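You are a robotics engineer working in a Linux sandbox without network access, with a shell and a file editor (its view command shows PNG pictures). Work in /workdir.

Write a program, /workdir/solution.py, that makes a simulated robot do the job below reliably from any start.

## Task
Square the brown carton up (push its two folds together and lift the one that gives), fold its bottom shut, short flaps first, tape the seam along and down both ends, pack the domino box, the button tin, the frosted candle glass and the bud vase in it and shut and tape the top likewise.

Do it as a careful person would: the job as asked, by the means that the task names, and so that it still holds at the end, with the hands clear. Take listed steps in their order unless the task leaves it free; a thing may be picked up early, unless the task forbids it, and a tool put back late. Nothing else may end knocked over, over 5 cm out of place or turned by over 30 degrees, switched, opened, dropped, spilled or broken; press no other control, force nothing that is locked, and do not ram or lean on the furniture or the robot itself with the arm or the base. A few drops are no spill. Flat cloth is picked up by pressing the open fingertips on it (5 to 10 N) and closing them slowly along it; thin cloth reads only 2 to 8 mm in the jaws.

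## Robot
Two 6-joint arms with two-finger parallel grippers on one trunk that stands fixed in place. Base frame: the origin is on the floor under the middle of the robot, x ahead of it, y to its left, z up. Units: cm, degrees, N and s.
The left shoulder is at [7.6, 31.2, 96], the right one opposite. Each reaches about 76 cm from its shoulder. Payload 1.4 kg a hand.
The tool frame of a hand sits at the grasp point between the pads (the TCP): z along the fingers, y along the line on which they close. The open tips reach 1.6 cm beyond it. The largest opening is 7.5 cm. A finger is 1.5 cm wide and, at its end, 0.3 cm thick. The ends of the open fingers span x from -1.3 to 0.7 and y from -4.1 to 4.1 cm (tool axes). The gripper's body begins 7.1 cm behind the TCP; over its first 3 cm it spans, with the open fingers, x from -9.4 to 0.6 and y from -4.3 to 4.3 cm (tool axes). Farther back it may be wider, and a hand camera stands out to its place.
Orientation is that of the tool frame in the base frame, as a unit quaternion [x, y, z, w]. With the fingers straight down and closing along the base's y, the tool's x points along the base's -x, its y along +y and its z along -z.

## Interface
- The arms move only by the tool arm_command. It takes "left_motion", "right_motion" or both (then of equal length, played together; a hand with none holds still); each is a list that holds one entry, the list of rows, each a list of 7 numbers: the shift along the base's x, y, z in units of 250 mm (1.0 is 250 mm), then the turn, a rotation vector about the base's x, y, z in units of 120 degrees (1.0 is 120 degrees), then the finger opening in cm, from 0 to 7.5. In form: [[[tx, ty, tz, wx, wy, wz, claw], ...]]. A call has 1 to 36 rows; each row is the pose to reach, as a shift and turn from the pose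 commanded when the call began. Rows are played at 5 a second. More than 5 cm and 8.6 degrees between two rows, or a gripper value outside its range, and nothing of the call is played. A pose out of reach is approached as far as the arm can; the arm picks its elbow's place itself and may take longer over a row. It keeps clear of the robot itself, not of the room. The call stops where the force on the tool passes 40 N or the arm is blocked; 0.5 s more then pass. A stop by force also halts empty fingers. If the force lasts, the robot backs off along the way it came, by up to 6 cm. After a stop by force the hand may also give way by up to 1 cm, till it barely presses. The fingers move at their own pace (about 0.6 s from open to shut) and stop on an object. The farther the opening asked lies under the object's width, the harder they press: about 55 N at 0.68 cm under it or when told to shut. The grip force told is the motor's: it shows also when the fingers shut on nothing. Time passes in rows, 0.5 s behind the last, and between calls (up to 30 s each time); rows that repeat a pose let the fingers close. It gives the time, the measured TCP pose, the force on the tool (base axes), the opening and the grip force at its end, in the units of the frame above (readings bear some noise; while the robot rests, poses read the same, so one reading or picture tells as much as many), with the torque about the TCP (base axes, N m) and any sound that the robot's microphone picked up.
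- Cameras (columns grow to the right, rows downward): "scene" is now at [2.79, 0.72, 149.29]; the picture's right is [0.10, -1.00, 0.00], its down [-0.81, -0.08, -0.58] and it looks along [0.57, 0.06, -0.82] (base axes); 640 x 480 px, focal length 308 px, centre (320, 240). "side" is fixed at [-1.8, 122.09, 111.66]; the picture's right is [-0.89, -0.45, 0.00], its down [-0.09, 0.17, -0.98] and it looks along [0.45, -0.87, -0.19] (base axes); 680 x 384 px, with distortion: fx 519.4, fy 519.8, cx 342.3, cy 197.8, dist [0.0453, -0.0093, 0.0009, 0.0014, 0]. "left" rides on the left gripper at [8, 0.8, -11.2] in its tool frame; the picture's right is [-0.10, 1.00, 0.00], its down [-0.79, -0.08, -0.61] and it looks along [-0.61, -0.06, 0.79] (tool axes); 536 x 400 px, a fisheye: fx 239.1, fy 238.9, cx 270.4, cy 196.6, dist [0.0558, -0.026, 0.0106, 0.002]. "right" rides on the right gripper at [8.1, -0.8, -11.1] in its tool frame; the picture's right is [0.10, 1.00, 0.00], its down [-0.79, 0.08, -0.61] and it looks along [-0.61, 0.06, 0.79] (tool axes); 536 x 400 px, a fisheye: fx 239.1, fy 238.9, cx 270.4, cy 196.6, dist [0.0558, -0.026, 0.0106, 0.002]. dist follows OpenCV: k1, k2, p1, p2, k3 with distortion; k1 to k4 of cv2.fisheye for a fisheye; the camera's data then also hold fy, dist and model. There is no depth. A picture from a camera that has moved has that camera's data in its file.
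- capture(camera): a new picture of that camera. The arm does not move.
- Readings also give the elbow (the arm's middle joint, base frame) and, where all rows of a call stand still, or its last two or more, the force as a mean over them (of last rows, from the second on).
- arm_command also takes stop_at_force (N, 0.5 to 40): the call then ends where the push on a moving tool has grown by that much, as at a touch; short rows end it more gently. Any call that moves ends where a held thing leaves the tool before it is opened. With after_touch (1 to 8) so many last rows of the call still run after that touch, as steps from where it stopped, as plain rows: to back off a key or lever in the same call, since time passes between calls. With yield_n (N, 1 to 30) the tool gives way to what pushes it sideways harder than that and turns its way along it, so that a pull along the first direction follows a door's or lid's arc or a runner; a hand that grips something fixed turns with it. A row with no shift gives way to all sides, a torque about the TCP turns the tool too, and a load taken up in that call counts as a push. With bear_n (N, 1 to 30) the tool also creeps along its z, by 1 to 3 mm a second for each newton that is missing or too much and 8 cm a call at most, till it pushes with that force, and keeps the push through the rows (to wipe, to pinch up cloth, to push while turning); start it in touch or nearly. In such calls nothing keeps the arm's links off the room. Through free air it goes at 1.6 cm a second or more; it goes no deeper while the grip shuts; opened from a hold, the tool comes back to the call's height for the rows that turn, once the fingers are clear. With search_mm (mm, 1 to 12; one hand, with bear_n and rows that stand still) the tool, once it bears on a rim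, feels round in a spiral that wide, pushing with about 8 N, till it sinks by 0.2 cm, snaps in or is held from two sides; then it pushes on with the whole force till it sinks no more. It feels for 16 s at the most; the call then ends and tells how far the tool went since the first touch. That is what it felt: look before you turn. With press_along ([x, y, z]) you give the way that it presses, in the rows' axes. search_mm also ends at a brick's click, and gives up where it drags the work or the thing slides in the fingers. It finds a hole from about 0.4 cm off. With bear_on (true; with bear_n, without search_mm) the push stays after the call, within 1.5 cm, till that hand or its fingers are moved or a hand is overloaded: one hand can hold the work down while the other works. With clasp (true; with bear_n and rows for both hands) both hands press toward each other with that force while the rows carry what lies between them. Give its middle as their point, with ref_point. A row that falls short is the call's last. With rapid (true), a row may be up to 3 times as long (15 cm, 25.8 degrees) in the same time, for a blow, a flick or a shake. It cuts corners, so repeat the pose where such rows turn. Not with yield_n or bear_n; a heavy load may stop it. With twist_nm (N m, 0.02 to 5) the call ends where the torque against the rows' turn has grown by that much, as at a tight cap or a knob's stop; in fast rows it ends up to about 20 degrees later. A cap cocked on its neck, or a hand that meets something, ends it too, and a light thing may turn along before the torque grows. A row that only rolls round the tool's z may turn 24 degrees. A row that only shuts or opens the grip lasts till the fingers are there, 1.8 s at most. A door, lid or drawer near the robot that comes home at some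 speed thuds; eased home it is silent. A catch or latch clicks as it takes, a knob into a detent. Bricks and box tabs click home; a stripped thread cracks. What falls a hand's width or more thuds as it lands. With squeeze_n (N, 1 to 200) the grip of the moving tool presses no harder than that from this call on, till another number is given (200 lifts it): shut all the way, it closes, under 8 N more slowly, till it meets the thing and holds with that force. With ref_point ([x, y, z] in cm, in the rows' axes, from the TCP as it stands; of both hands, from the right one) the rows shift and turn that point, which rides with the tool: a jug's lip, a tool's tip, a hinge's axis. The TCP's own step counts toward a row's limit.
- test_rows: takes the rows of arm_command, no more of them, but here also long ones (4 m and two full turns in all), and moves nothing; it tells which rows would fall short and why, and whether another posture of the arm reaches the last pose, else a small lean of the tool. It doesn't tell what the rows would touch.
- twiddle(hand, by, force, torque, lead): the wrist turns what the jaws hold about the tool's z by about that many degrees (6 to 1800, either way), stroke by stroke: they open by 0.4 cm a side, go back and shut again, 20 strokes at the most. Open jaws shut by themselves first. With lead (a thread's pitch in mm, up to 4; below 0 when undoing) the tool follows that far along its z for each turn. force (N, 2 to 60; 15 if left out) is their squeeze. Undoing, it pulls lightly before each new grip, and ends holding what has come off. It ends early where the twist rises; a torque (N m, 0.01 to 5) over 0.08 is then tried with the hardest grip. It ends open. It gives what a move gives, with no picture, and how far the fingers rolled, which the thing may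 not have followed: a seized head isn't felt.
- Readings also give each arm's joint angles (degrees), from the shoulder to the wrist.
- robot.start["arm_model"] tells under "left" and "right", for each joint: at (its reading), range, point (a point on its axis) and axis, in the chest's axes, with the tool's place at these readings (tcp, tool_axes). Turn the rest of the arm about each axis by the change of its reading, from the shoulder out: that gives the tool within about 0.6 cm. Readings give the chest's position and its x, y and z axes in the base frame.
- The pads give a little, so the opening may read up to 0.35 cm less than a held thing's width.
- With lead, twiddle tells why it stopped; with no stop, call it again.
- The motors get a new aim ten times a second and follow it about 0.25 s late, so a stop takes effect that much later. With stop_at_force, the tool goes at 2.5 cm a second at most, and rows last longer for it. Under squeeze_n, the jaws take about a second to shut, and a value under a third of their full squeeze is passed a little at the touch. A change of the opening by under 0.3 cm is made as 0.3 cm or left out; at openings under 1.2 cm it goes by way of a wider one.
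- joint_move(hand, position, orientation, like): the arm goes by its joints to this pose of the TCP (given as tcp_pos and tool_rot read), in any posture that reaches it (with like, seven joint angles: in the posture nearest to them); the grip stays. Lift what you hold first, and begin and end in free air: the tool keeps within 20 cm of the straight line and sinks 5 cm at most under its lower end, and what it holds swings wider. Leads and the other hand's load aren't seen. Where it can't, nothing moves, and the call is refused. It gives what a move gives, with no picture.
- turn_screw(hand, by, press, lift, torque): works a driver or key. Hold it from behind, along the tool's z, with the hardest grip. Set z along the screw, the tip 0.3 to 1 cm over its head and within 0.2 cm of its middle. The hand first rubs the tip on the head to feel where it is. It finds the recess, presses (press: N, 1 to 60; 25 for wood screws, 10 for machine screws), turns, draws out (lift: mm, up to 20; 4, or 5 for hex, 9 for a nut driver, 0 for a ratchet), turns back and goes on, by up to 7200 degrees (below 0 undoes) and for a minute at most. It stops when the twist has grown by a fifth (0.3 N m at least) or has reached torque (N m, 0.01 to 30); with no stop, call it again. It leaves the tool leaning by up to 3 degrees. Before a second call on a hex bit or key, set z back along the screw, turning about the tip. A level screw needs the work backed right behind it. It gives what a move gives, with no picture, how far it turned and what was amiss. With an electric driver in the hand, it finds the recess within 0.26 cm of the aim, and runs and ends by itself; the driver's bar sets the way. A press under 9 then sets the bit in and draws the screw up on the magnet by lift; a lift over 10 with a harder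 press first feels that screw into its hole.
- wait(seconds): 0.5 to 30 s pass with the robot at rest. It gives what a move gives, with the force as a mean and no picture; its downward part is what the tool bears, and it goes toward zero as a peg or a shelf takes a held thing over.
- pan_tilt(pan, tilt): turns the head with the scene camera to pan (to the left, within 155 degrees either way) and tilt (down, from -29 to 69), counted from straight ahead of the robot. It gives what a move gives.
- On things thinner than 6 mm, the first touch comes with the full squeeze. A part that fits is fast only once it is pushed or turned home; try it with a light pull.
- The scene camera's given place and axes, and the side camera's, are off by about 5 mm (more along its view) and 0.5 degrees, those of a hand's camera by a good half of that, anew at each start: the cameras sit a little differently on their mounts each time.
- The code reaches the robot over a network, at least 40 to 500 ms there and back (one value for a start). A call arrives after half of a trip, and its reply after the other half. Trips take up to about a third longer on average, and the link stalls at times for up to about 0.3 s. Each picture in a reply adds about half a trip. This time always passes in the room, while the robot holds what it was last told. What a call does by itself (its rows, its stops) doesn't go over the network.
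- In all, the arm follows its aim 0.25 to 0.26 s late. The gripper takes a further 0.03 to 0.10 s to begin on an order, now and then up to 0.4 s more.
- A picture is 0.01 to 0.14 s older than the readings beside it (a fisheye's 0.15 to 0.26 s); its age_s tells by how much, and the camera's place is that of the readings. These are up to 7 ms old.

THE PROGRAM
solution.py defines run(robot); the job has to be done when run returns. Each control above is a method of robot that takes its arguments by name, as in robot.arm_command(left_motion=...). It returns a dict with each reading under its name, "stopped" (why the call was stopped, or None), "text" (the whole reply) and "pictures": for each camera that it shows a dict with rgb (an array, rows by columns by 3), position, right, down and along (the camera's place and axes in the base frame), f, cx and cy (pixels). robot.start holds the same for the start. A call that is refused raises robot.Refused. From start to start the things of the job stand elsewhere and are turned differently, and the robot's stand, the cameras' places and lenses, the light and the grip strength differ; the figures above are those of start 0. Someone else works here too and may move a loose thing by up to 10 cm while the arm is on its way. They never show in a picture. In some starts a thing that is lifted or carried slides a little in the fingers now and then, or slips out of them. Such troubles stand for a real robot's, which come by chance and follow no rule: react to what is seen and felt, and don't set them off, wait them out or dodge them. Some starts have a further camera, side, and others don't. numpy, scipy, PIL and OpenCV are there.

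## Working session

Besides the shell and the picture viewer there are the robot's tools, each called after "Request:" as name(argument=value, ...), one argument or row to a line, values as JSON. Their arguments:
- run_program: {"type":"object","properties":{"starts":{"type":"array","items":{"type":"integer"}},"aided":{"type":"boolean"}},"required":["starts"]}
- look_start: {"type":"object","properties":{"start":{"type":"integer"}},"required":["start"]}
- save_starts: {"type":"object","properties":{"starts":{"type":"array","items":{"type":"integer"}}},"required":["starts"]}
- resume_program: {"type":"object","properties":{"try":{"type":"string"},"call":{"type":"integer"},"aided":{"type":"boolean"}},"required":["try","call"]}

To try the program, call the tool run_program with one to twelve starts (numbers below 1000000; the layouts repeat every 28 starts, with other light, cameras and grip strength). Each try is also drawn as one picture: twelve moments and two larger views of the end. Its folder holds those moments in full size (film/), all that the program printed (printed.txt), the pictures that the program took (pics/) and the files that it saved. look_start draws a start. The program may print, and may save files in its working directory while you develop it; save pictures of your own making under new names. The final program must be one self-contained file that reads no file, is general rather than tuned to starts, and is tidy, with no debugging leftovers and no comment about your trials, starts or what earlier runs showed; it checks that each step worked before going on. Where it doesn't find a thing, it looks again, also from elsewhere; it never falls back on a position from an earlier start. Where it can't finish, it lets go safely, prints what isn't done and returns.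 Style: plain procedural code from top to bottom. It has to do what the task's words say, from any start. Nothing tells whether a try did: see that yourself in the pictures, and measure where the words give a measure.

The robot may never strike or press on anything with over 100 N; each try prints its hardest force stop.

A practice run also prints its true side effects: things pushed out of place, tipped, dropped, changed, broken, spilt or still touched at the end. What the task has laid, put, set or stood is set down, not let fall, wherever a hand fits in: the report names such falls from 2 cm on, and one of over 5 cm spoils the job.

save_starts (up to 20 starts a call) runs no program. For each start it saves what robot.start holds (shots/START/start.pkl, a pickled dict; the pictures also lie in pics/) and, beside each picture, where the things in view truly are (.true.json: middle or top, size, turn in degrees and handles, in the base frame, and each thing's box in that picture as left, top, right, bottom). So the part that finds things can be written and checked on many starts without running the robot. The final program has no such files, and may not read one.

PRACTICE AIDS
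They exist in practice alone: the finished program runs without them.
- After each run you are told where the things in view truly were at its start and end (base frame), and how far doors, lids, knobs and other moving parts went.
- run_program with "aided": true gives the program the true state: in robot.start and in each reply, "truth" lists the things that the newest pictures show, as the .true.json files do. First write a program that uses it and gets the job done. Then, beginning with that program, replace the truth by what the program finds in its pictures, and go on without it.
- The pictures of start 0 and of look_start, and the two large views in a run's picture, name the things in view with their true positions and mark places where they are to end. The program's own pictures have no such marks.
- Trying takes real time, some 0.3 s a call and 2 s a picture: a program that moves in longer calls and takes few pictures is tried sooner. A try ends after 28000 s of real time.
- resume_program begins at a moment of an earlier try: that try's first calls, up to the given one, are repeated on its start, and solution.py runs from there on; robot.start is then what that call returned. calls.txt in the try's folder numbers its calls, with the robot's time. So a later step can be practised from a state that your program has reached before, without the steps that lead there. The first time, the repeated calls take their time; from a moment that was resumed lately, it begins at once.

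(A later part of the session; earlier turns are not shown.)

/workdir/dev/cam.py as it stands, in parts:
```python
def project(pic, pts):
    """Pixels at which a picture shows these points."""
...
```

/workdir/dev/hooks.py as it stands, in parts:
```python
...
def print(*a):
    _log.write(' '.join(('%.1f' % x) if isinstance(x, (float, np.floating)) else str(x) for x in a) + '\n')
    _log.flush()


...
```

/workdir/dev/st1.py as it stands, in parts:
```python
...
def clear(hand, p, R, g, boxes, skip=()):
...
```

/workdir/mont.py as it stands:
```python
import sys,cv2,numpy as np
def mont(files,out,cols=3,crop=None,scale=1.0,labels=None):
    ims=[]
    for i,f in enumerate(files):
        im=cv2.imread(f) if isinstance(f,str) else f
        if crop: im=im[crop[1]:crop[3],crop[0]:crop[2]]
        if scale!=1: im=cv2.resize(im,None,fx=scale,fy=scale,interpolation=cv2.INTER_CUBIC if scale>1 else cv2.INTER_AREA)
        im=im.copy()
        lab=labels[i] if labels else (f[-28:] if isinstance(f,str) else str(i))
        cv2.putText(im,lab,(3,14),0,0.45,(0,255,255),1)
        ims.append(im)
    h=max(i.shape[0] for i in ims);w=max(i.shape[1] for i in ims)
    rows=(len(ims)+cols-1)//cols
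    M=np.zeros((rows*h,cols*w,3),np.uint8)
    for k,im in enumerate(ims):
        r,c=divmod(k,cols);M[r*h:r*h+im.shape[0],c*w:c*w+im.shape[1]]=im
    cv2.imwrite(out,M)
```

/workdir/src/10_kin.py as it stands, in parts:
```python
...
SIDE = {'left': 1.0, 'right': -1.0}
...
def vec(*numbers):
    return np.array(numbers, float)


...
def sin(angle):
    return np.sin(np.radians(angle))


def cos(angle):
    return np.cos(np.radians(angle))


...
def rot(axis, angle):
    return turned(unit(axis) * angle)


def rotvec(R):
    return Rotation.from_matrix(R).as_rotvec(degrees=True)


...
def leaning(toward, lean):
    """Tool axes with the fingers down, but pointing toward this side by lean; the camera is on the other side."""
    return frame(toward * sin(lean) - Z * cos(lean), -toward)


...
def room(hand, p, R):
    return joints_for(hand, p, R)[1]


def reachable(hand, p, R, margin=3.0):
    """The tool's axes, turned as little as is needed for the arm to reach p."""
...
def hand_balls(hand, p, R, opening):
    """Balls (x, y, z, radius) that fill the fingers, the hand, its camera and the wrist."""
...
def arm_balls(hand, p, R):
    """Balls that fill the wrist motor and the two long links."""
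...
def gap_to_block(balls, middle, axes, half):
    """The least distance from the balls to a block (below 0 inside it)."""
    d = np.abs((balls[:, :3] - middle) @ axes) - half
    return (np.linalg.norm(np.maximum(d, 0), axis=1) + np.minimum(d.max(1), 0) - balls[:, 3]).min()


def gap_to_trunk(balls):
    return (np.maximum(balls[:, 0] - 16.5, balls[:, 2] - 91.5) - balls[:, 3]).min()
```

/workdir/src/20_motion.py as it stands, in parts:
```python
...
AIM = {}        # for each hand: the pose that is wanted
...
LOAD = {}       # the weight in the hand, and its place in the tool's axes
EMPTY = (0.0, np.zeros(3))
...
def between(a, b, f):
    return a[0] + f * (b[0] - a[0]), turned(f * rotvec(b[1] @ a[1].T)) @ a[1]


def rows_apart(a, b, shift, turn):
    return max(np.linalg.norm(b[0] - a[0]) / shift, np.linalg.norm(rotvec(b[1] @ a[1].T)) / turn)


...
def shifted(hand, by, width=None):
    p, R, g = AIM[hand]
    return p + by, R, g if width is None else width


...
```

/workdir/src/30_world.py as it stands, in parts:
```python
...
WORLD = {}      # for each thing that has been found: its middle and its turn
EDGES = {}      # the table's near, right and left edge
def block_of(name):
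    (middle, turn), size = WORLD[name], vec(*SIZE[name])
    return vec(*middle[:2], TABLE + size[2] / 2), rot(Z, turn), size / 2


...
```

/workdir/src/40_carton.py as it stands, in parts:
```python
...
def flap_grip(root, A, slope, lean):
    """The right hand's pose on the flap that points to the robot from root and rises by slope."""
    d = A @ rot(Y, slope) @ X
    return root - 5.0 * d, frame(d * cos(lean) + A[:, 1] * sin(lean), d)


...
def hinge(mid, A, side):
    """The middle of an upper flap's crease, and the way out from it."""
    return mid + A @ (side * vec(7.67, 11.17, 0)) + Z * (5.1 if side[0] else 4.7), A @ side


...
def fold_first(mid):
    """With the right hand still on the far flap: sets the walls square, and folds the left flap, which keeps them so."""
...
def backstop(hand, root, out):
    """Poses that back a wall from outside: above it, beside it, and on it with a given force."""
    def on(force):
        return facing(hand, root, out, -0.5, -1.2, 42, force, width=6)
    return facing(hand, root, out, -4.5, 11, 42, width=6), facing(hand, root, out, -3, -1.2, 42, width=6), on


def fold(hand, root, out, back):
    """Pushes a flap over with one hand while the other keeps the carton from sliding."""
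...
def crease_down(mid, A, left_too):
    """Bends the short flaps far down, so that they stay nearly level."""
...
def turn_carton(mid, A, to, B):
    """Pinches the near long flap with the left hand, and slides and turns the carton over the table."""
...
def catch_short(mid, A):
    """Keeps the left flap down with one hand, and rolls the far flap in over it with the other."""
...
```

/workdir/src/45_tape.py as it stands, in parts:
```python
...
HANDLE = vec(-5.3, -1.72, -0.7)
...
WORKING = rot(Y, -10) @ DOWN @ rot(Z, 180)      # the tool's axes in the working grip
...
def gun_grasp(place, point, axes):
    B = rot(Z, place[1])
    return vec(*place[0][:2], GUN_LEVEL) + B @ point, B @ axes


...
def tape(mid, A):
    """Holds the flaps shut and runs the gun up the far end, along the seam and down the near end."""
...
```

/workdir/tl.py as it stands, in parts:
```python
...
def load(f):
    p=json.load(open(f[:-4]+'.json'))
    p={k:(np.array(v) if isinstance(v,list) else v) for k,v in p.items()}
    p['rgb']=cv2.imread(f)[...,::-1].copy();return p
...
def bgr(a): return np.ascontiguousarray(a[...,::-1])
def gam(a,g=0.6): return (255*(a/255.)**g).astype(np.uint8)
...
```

View /workdir/v/a.png

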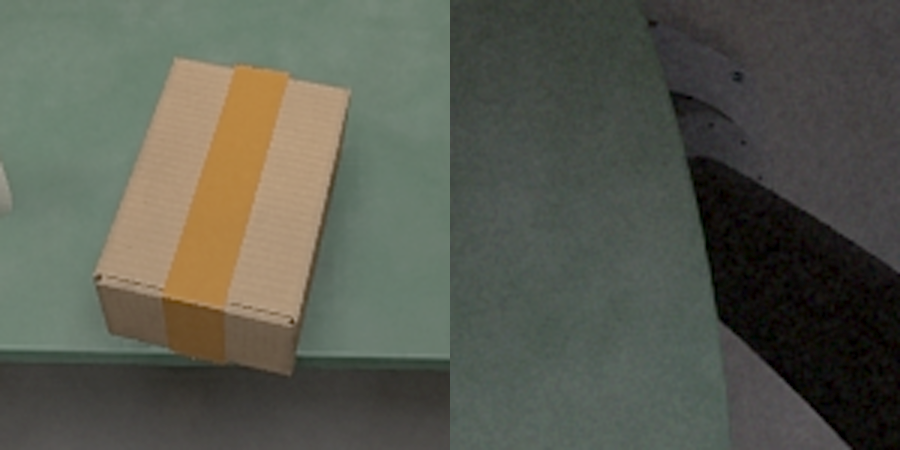

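```bash
cd /workdir
cat lay.py | head -40; ./py lay.py; cat ns.py; sed -n '/^def run/,$p' runs/088_start30/solution.py | head -30; cat tl.py | head -70
```

```text
from tl import *
ims=[]
for s in range(28):
    T=truth(s); im=np.full((260,420,3),255,np.uint8)
    P=lambda p:(int(200-p[1]*3),int(290-p[0]*3))
    def rect(c,yaw,a,b,col,t=-1):
        R=rot(Z,yaw); pts=np.array([P(np.array(c)+R@vec(x,y,0)) for x,y in ((a[0],b[0]),(a[1],b[0]),(a[1],b[1]),(a[0],b[1]))])
        cv2.fillPoly(im,[pts],col) if t<0 else cv2.polylines(im,[pts],True,col,t)
    rect(*flat_of(s),(-11,26),(-12.5,12.5),(120,170,210))
    for n,t in T.items():
        col={'domino box':(0,0,220),'button tin':(220,0,0),'frosted candle glass':(130,130,130),'bud vase':(0,140,255),'red tape gun':(200,0,200)}.get(n,(0,160,0))
        if 'carton' in n: continue
        sz=t['size']; rect(t['centre'],t.get('yaw',0),(-sz[0]/2,sz[0]/2),(-sz[1]/2,sz[1]/2),col,-1 if col!=(0,160,0) else 1)
    for y in (30,-30): cv2.circle(im,P((6,y)),180,(200,200,200),1)
    cv2.line(im,P((45,-3)),P((45,3)),(0,0,0));cv2.line(im,P((42,0)),P((48,0)),(0,0,0))
    cv2.putText(im,str(s),(5,20),0,0.7,(0,0,0),2); cv2.rectangle(im,(0,0),(419,259),(0,0,0))
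    ims.append(im)
cv2.imwrite('v/a.png',np.vstack([np.hstack(ims[i*4:i*4+4]) for i in range(7)]))
"""offline namespace with the current src"""
import glob,json,pickle
exec(''.join(open(f).read() for f in sorted(glob.glob('/workdir/src/*.py'))))
from tl import load,pics,bgr,gam,pin,rec,truth,flat_of,mont
np.set_printoptions(suppress=True,linewidth=200,precision=2)
def rpose(r,h): return vec(*r[h+'_tcp_pos']),Rotation.from_quat(r[h+'_tool_rot']).as_matrix()
def gun_balls(p,R):
    pts=[(4.2+2.3*cos(a),0.9+2.3*sin(a),0,2.9) for a in range(0,360,45)]+[(u,-1.72,-0.7,1.8) for u in (-13.5,-11,-8,-5,-2)]
    pts+=[(14.1,-5.1,w,1.3) for w in (-1.7,0,1.7)]+[(12.9,-2.6,w,0.8) for w in (-1.7,1.7)]+[(10,-3,w,1.5) for w in (-1.7,1.5)]
    b=np.array(pts); b[:,:3]=p+(b[:,:3]-HANDLE)@(R@WORKING.T).T
    return b
def balls(h,P): return np.vstack([hand_balls(h,*P[:2],P[2]),arm_balls(h,*P[:2])])
def bgap(a,b): return float((np.linalg.norm(a[:,None,:3]-b[None,:,:3],axis=2)-a[:,None,3]-b[None,:,3]).min())
def run(robot):
    dev_begin(robot)
    move(right=(vec(30, -25, 97), DOWN, 7.5))
    snap('scene')
    c, yaw = flat()
    drag(c, vec(44, -8, TABLE), -yaw); print(*flat())
    c, yaw = flat()
    assert square_up(c, rot(Z, yaw), (0.4, 1.3))
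    snap('scene'); mark('squared')
    A = box()[1]
    stand_up(wall(' back wall') - 5.1 * A[:, 0], A, vec(42, -3.5))
    snap('scene'); mark('stood')
    mid, A = vec(42, -3.5, 86.6), np.eye(3)
    root, out = hinge(mid, A, Y); root = root + 1.5 * X
    print(pinch_flap('left', root, out, X, 44, ajar=2.0)); angles()
    grip('right', 4)
    move(right=[shifted('right', vec(0, -5, 6)), (vec(40, -30, 104), leaning(X, 28), 7.5)], speed=12); angles()
    mark('pinched')
    fold_pinched('left', root, out, X, 44, 6)
    leave_flap('left', root, out, X, 44)
    move(left=(vec(36, 25, 104), leaning(X, 28), 7.5))
    snap('scene'); mark('first')
    mid, A = box()
    root, out = hinge(mid, A, -Y); root = root + 1.5 * X
    pinch_flap('right', root, out, A[:, 0], 44); angles()
    fold_pinched('right', root, out, A[:, 0], 44, 6)
    leave_flap('right', root, out, A[:, 0], 44)
    snap('scene'); mark('second')
import json,glob,cv2,numpy as np,pickle
exec(open('/workdir/dev/kin.py').read());exec(open('/workdir/dev/cam.py').read())
from mont import mont
np.set_printoptions(suppress=True,linewidth=200,precision=2)
def load(f):
    p=json.load(open(f[:-4]+'.json'))
    p={k:(np.array(v) if isinstance(v,list) else v) for k,v in p.items()}
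    p['rgb']=cv2.imread(f)[...,::-1].copy();return p
def pics(run,cam=''):
    return sorted(glob.glob(f'/workdir/runs/{run}*/pics/*{cam}.png'),key=lambda f:int(f.split('/')[-1].split('_')[0]))
def bgr(a): return np.ascontiguousarray(a[...,::-1])
def gam(a,g=0.6): return (255*(a/255.)**g).astype(np.uint8)
def pin(p,target,fov=30,n=400,up=Z):
    a=unit(np.asarray(target,float)-p['position']);u=unit(np.cross(a,up));v=np.cross(a,u)
    s=np.linspace(-1,1,n)*np.tan(np.radians(fov/2))
    return plane_view(p,p['position']+a,u,v,s,s)
def rec(run):
    f=open(glob.glob(f'/workdir/runs/{run}*/rec.pkl')[0],'rb');o=[]
    while 1:
        try:o.append(pickle.load(f))
        except EOFError: return o
def trace(run,a=0,b=999,names=('left wall',)):
    for e in rec(run):
        if a<=e['n']<=b:
            r=e['r'];T=e['truth'];c=T.get('brown carton',{})
            print(e['n'],r['time'],'L',r['left_tcp_pos'],r['left_force'],'R',r['right_tcp_pos'],r['right_force'],[T.get('brown carton '+n,{}).get('now') for n in names],c.get('centre'),c.get('yaw'),c.get('tilt'))
def truth(s):
    T={}
    for f in glob.glob(f'/workdir/shots/{s}/pics/*.true.json'):
        t=json.load(open(f))
        for e in (t if isinstance(t,list) else t['things']): T[e['name']]=e
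    return T
def flat_of(s):
    """middle of the front wall and its yaw"""
    T=truth(s)
    if 'brown carton' in T: return np.array(T['brown carton']['centre']),T['brown carton']['yaw']
    offs={'front bottom flap':(0,-8.9),'front top flap':(0,8.85),'left wall':(-3.5,0),'back wall':(15,0),'back bottom flap':(15,-8.85),'back top flap':(15,8.9),'left bottom flap':(-3.5,-8.5),'right bottom flap':(18.5,-8.6)}
    a=[(offs[k[13:]],t['centre'][:2]) for k,t in T.items() if k[13:] in offs]
    P=np.array([x[0] for x in a]);Q=np.array([x[1] for x in a])
    p,q=P-P.mean(0),Q-Q.mean(0)
    yaw=np.degrees(np.arctan2((p[:,0]*q[:,1]-p[:,1]*q[:,0]).sum(),(p*q).sum()))
    c=Q.mean(0)-rot(Z,yaw)[:2,:2]@P.mean(0)
    return np.array([*c,74.2]),yaw
```

View /workdir/v/a.png

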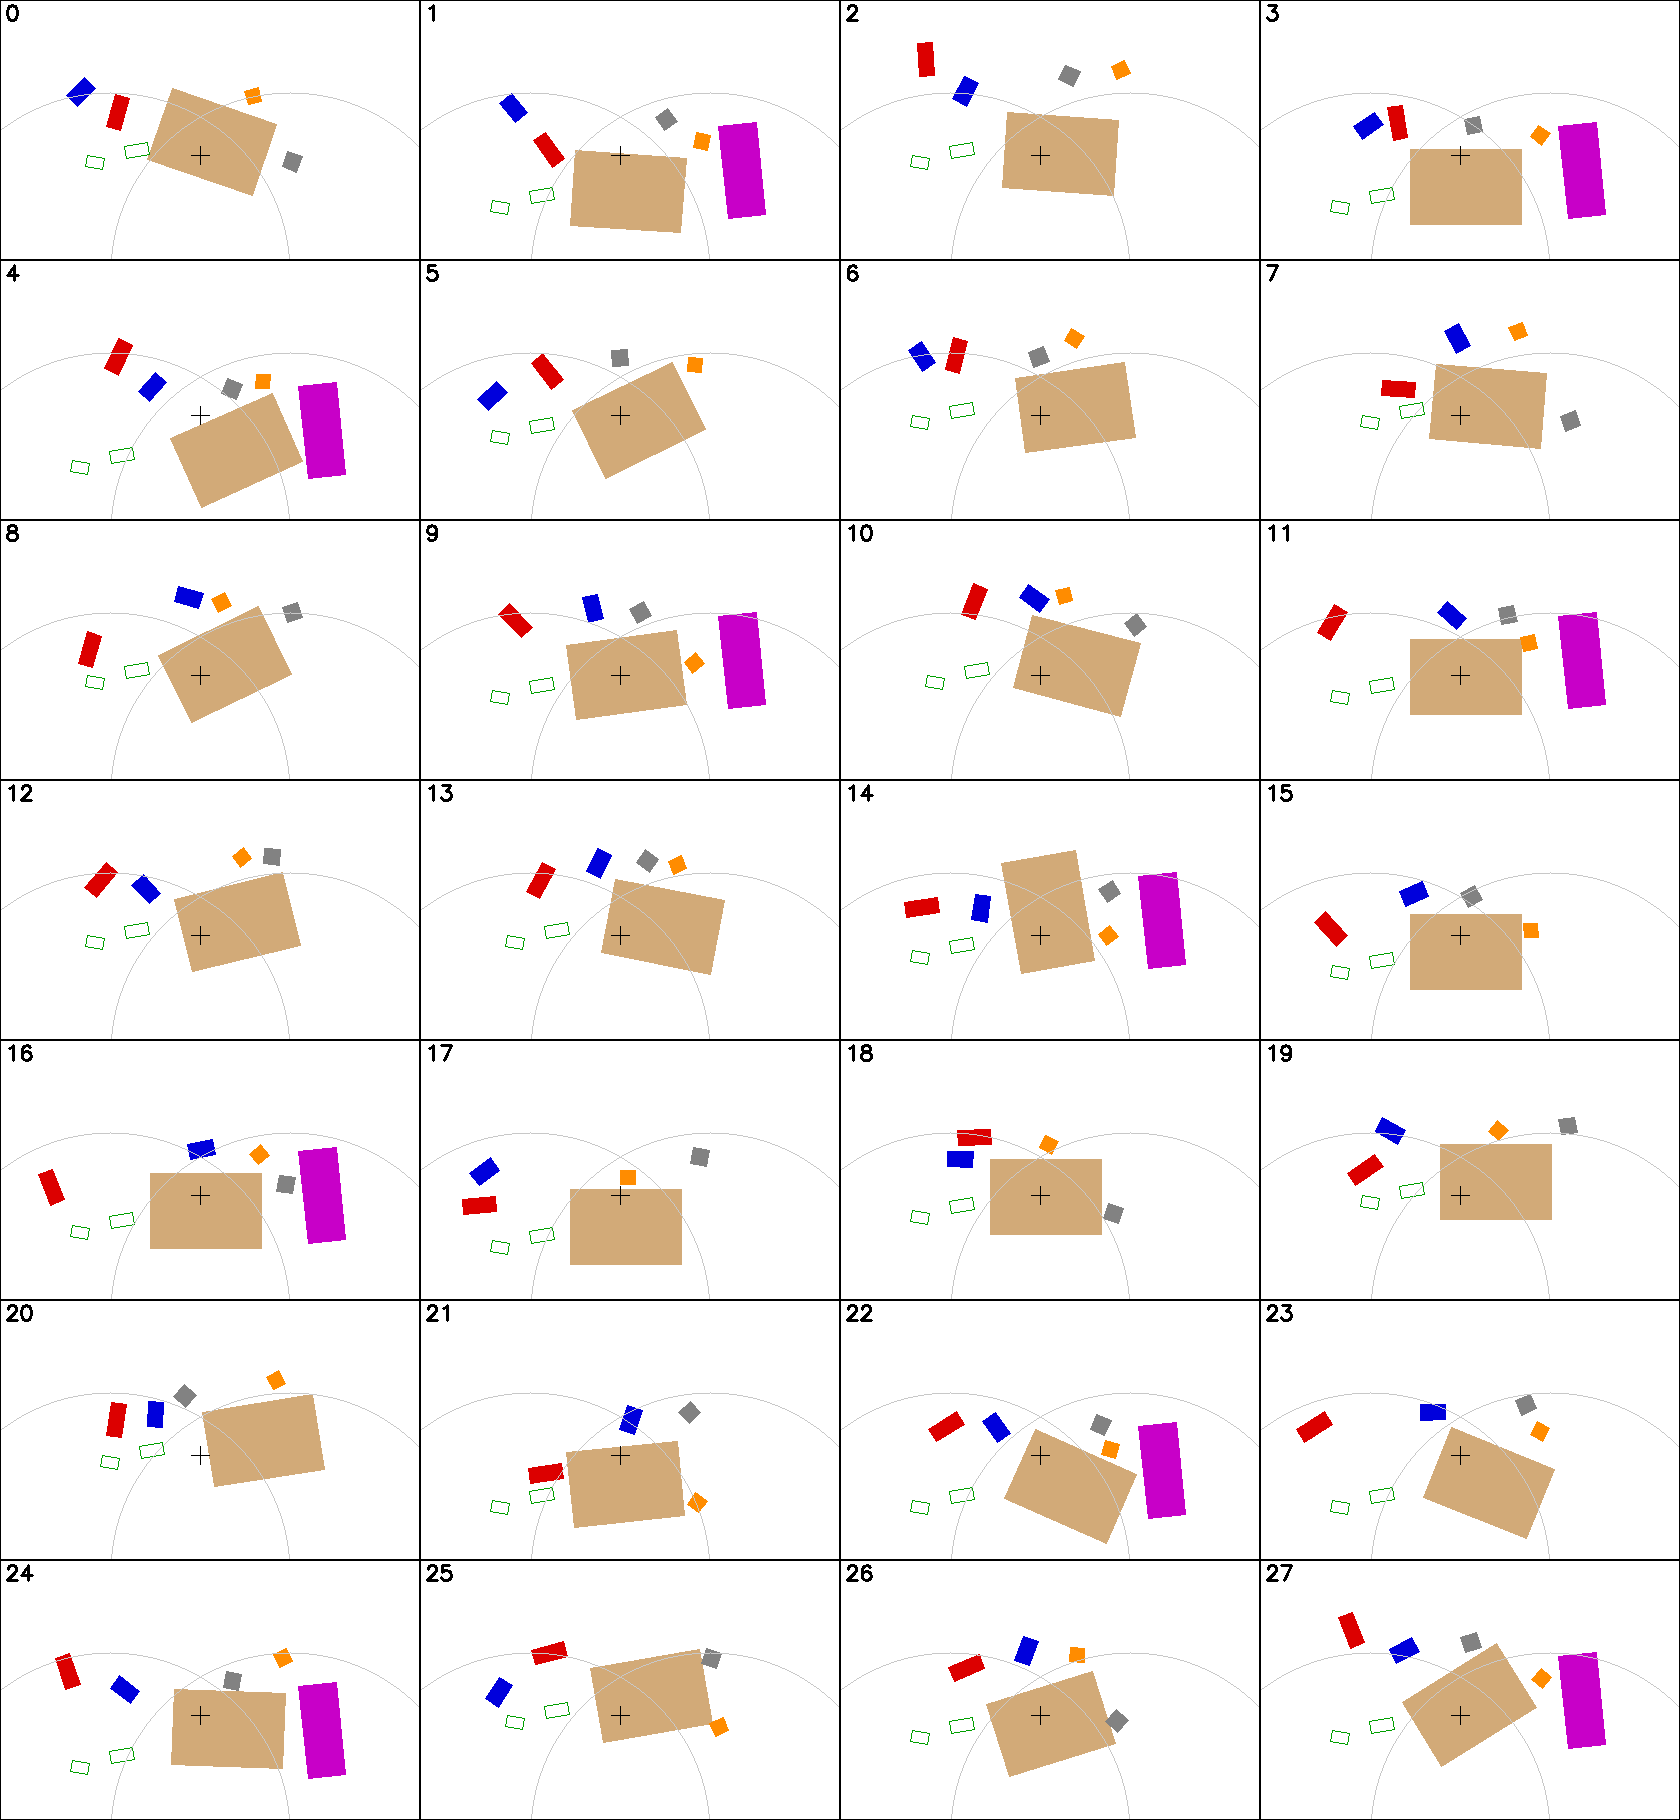

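```bash
cd /workdir && cat > dry.py <<'E'
"""kinematic dry run: perfect robot, records gaps"""
import glob,sys,inspect
from tl import truth,flat_of
exec(''.join(open(f).read() for f in sorted(glob.glob('/workdir/src/*.py'))))
np.set_printoptions(suppress=True,linewidth=200,precision=1)
_print=print
def nop(*a,**k): pass
angles=body=tell=mark=roll_log=snap=settle=print=nop
def true_aside(*a): return 0
TRACK=[]
def loaded(hand,p,R,push,at=None): return p,R
def pose(hand): return AIM[hand][:2]
def opening(hand): return AIM[hand][2]
def move(left=None,right=None,speed=20.,turn=38.,**how):
    tag=[f.function for f in inspect.stack(0)[1:5]]
    line=[f.lineno for f in inspect.stack(0)[1:3]]
    ways={h:w if isinstance(w,list) else [w] for h,w in (('left',left),('right',right)) if w}
    for k in range(max(map(len,ways.values()))):
        start=dict(AIM); goal={h:w[min(k,len(w)-1)] for h,w in ways.items()}
        n=int(max(rows_apart(start[h],goal[h],2.5,8) for h in ways)+.999) or 1
        for f in np.arange(1,n+1)/n:
            dev=0
            for h in ways:
                p,R=between(start[h],goal[h],f); Q=reachable(h,p,R); AIM[h]=(p,Q,goal[h][2])
                dev=max(dev,np.linalg.norm(rotvec(Q@R.T)))
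            TRACK.append((tag,dict(AIM),dev,dict(WORLD),LOAD['right'][0]>5,line))
    return ''
def gun_balls(p,R):
    pts=[(4.2+2.3*cos(a),0.9+2.3*sin(a),0,2.9) for a in range(0,360,45)]+[(u,-1.72,-0.7,1.8) for u in (-13.5,-11,-8,-5,-2)]
    pts+=[(14.1,-5.1,w,1.3) for w in (-1.7,0,1.7)]+[(12.9,-2.6,w,0.8) for w in (-1.7,1.7)]+[(10,-3,w,1.5) for w in (-1.7,1.5)]
    b=np.array(pts); b[:,:3]=p+(b[:,:3]-HANDLE)@(R@WORKING.T).T
    return b
def gun_lying(place):
    return gun_balls(*gun_grasp(place,HANDLE,WORKING))
def allballs(h,P): return np.vstack([hand_balls(h,*P[:2],P[2]),arm_balls(h,*P[:2])])
def bgap(a,b): return float((np.linalg.norm(a[:,None,:3]-b[None,:,:3],axis=2)-a[:,None,3]-b[None,:,3]).min())
def reset():
    TRACK.clear()
    for h in SIDE: AIM[h]=(vec(31,34*SIDE[h],105),leaning(X,20),7.5); LOAD[h]=EMPTY
def table(d,e):
    WORLD.clear()
    WORLD.update({'tall shaker':(vec(31.5+d,26+e),-81),'short shaker':(vec(27.5+d,40+e),-101),'tape gun':(vec(39.9+d,-40.8+e),6)})
    EDGES.update(near=18+d,right=-62+e,left=58+e,foot=63+d)
def rate(gun=False):
    o=dict(dev=0,room=99,shaker=99,leaf=99,gun=99,arms=99,trunk=99)
    for tag,A,dev,W,held,line in TRACK:
        B={h:allballs(h,A[h]) for h in SIDE}
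        if held and gun: B['right']=np.vstack([B['right'],gun_balls(*A['right'][:2])])
        b=np.vstack(list(B.values()))
        o['dev']=max(o['dev'],dev); o['room']=min(o['room'],*[room(h,*A[h][:2]) for h in SIDE])
        o['shaker']=min(o['shaker'],*[gap_to_block(b,*block_of(n)) for n in WORLD if 'shaker' in n])
        k=(b[:,2]<101)&(abs(b[:,1])<30)
        if k.any(): o['leaf']=min(o['leaf'],(((EDGES['foot']-b[k,0])*cos(30)+(b[k,2]-74)*sin(30))-b[k,3]).min())
        if not gun: o['gun']=min(o['gun'],bgap(b,gun_lying(W['tape gun'])))
        o['arms']=min(o['arms'],bgap(B['left'],B['right']))
        o['trunk']=min(o['trunk'],*[gap_to_trunk(hand_balls(h,*A[h])) for h in SIDE])
    return ' '.join('%s %.1f'%(k,v) for k,v in o.items() if k=='dev' or v<6)
E
cat > /tmp/d1.py <<'E'
exec(open('/workdir/dry.py').read())
I=np.eye(3)
def S2(x,y):
    mid=vec(x,y,86.6); AIM['right']=(*flap_grip(mid+5.1*Z+7.67*X,I,92,45),0)
    fold_first(mid); move(right=[shifted('right',vec(0,-5,6),4),(vec(40,-30,104),leaning(X,28),7.5)])
    fold('right',*hinge(mid,I,-Y),backstop('left',*hinge(mid,I,Y))); crease_down(mid,I,True)
def S7(x,y):
    mid=vec(x,y,79.2)
    fold('right',*hinge(mid,I,-Y),backstop('left',*hinge(mid,I,Y)));fold('left',*hinge(mid,I,Y),backstop('right',*hinge(mid,I,-Y))); crease_down(mid,I,False); catch_short(mid,I)
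def S3(x,y,z,yaw):
    mid=vec(x,y,z);A=rot(Z,yaw)
    turn_carton(vec(43,y-5,z),I,mid,A)
    fold('left',*hinge(mid,A,X),backstop('right',*hinge(mid,A,-X)));fold('right',*hinge(mid,A,-X),backstop('left',*hinge(mid,A,X)))
def S4(x,y,z,yaw):
    AIM['right']=(*gun_grasp((vec(50,-40),48),HANDLE,WORKING),0); LOAD['right']=(5.5,0*Z)
    tape(vec(x,y,z),rot(Z,yaw))
for d,e in ((0,0),(5,0),(10,0),(15,0),(15,-5),(15,-10)):
    table(d,e); _print('== d,e',d,e)
    for y in (-3.5,-7,-10,-13.5):
        if y>-3.5+e+4 or y<-3.5+e-4: continue
        for name,f in (('S2',S2),('S7',S7)):
            reset(); f(42.5 if d<15 else 44,y); _print(name,y,rate())
E
./py /tmp/d1.py
```

```text
== d,e 0 0
S2 -3.5 dev 3.0 room 3.7 arms 0.6
S7 -3.5 dev 0.0 arms 3.9
S2 -7 dev 4.5 room 5.3 arms 0.4
S7 -7 dev 0.0 gun 5.6 arms 3.9
== d,e 5 0
S2 -3.5 dev 3.0 room 3.7 arms 0.6
S7 -3.5 dev 0.0 shaker 3.7 arms 3.9
S2 -7 dev 4.5 room 5.3 arms 0.4
S7 -7 dev 0.0 shaker 3.6 arms 3.9
== d,e 10 0
S2 -3.5 dev 3.0 room 3.7 arms 0.6
S7 -3.5 dev 0.0 shaker 1.6 arms 3.9
S2 -7 dev 4.5 room 5.3 arms 0.4
S7 -7 dev 0.0 shaker 1.6 arms 3.9
== d,e 15 0
S2 -3.5 dev 6.0 room 3.3 arms -0.1
S7 -3.5 dev 0.0 shaker 1.6 arms 3.9
S2 -7 dev 6.0 room 3.7 arms -0.2
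S7 -7 dev 0.0 shaker 1.6 arms 3.9
== d,e 15 -5
S2 -7 dev 6.0 room 3.7 arms -0.2
S7 -7 dev 0.0 shaker 1.6 arms 3.9
S2 -10 dev 6.2 room 3.5 arms -0.3
S7 -10 dev 0.0 shaker 1.6 arms 3.9
== d,e 15 -10
S2 -10 dev 6.2 room 3.5 arms -0.3
S7 -10 dev 0.0 shaker 1.6 arms 3.9
S2 -13.5 dev 7.5 room 4.4 arms -0.7
S7 -13.5 dev 0.0 room 5.6 shaker 1.6 arms 3.9
```

```bash
cd /workdir && python - <<'E'
s=open('dry.py').read()
i=s.index('def rate(')
s=s[:i]+'''def rate(gun=False,lim=5,where=False):
    o={}
    def put(k,v,line):
        if k not in o or v<o[k][0]: o[k]=(v,line)
    for tag,A,dev,W,held,line in TRACK:
        B={h:allballs(h,A[h]) for h in SIDE}
        if held and gun: B['right']=np.vstack([B['right'],gun_balls(*A['right'][:2])])
        b=np.vstack(list(B.values()))
        put('-dev',-dev,line); put('room',min(room(h,*A[h][:2]) for h in SIDE)+1.9,line)
        put('shaker',min(gap_to_block(b,*block_of(n)) for n in WORLD if 'shaker' in n),line)
        k=(b[:,2]<101)&(abs(b[:,1])<30)
        if k.any(): put('leaf',(((EDGES['foot']-b[k,0])*cos(30)+(b[k,2]-74)*sin(30))-b[k,3]).min(),line)
        if not gun: put('gun',bgap(b,gun_lying(W['tape gun'])),line)
        put('arms',bgap(B['left'],B['right']),line)
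        put('trunk',min(gap_to_trunk(hand_balls(h,*A[h])) for h in SIDE),line)
    return ' '.join('%s %.1f%s'%(k,v,'@%d'%l[0] if where else '') for k,(v,l) in o.items() if v<(lim if k!='-dev' else -1))
'''
open('dry.py','w').write(s)
t=open('/tmp/d1.py').read()
open('stages.py','w').write(t[:t.index('for d,e in')])
E
cat > /tmp/d2.py <<'E'
exec(open('/workdir/stages.py').read())
for d,e,opts in ((0,0,((43,2,78),)),(5,0,((44,2,78),)),(10,0,((44,2,78),)),(15,0,((46,2,78),(46,0,76))),(15,-5,((46,0,76),(46.5,-2,74),(47,-4,72))),(15,-10,((47.6,-4,72),(47.5,-7,68),(48,-9,66)))):
    table(d,e); _print('== d,e',d,e)
    for x,y,yaw in opts:
        for z in (86.6,79.2):
            reset(); S3(x,y,z,yaw); _print('S3',x,y,yaw,z,rate(where=True))
            reset(); S4(x,y,z,yaw); _print('S4',x,y,yaw,z,rate(True,where=True))
E
./py /tmp/d2.py; cat src/*.py | grep -n "^def " | awk -F: '{printf "%s:%s ", $1, substr($2,5,12)}' | cut -c700-
```

```text
== d,e 0 0
S3 43 2 78 86.6 arms 3.8@482
S4 43 2 78 86.6 -dev -4.5@650 room 5.0@650 arms 1.8@638 trunk 4.7@675
S3 43 2 78 79.2 arms 3.9@482 trunk 4.4@513
S4 43 2 78 79.2 arms 1.8@638 trunk 0.6@638 leaf 3.6@638
== d,e 5 0
S3 44 2 78 86.6 arms 4.4@482
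S4 44 2 78 86.6 -dev -4.5@650 arms 1.8@638
S3 44 2 78 79.2 arms 3.8@482
S4 44 2 78 79.2 arms 1.8@638 trunk 0.6@638
== d,e 10 0
S3 44 2 78 86.6 arms 4.4@482
S4 44 2 78 86.6 -dev -4.5@650 arms 1.8@638
S3 44 2 78 79.2 arms 3.8@482
S4 44 2 78 79.2 arms 1.8@638 trunk 0.6@638
== d,e 15 0
S3 46 2 78 86.6 arms 4.3@482
S4 46 2 78 86.6 -dev -6.0@650 arms 1.8@638
S3 46 2 78 79.2 shaker 2.9@487 arms 4.4@482
S4 46 2 78 79.2 shaker 4.3@677 arms 1.8@638 trunk 0.6@638
S3 46 0 76 86.6 arms 4.3@482
S4 46 0 76 86.6 -dev -6.0@650 room 5.0@650 arms 1.8@638
S3 46 0 76 79.2 shaker 3.2@487 arms 4.3@482
S4 46 0 76 79.2 arms 1.8@638 trunk 0.6@638
== d,e 15 -5
S3 46 0 76 86.6 arms 4.3@482
S4 46 0 76 86.6 -dev -6.0@650 room 5.0@650 arms 1.8@638
S3 46 0 76 79.2 shaker 3.4@483 arms 4.3@482
S4 46 0 76 79.2 shaker 4.2@676 arms 1.8@638 trunk 0.6@638
S3 46.5 -2 74 86.6 arms 4.2@482
S4 46.5 -2 74 86.6 -dev -4.5@650 arms 1.6@677
S3 46.5 -2 74 79.2 shaker 4.4@487 arms 4.3@482
S4 46.5 -2 74 79.2 shaker 4.7@676 arms 1.8@638 trunk 0.6@638
S3 47 -4 72 86.6 arms 4.1@482
S4 47 -4 72 86.6 -dev -4.5@650 arms 1.3@677
S3 47 -4 72 79.2 arms 4.2@482
S4 47 -4 72 79.2 arms 1.8@638 trunk 0.6@638
== d,e 15 -10
S3 47.6 -4 72 86.6 arms 4.1@482
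S4 47.6 -4 72 86.6 -dev -4.5@650 arms 1.2@677
S3 47.6 -4 72 79.2 shaker 3.0@483 arms 4.2@482
S4 47.6 -4 72 79.2 shaker 3.8@676 arms 1.8@638 trunk 0.8@638
S3 47.5 -7 68 86.6 arms 3.9@482
S4 47.5 -7 68 86.6 -dev -3.0@650 arms 0.6@677
S3 47.5 -7 68 79.2 arms 4.0@482
S4 47.5 -7 68 79.2 shaker 4.5@676 arms 1.1@677 trunk 0.9@638
S3 48 -9 66 86.6 arms 4.0@482
S4 48 -9 66 86.6 -dev -6.0@696 arms 0.2@638
S3 48 -9 66 79.2 arms 3.8@482
S4 48 -9 66 79.2 -dev -4.5@696 arms 0.6@677 trunk 1.6@638
:hinge(mid, A 436:astride(hand 442:facing(hand, 447:on_flap(hand 453:fold_first(m 472:backstop(han 479:fold(hand, r 492:crease_down( 504:turn_carton( 518:catch_short( 533:on_corner(ha 543:tip_over(mid 560:set_upright( 588:gun_grasp(pl 593:lift_gun(poi 603:lay_gun(plac 614:gun_at(mid,  622:roller_now(m 627:pressing(mid 632:tape(mid, A) 712:is_round(nam 716:grasp_pose(n 723:ease(hand, n 735:packing_hold 741:any_holds(na 748:best_holds(h 755:free_spots(n 767:plan_shift(n 788:hover(hand,  799:take(hand, n 815:set_down(han 826:shift(name,  838:put_in(name, 862:pack(name) 
```

```bash
cd /workdir && cat > /tmp/v.py <<'E'
from tl import *
ims=[]
for s in (1,19):
    p=load(f'/workdir/shots/{s}/pics/000_scene.png'); a=gam(bgr(p['rgb']),0.7)
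    for y in (-70,-80,-90,-100,-110):
        q=project(p,[(x,y,0) for x in (0,40,80,120)]).astype(int); cv2.polylines(a,[q],False,(0,255,255),1); cv2.putText(a,str(y),tuple(q[1]),0,0.3,(0,0,255))
    ims.append(a); print(p['f'],p['position'])
cv2.imwrite('v/a.png',np.hstack(ims))
E
./py /tmp/v.py
```

```text
259.8 [  1.74   1.78 148.39]
312.6 [  2.91   0.6  149.42]
```

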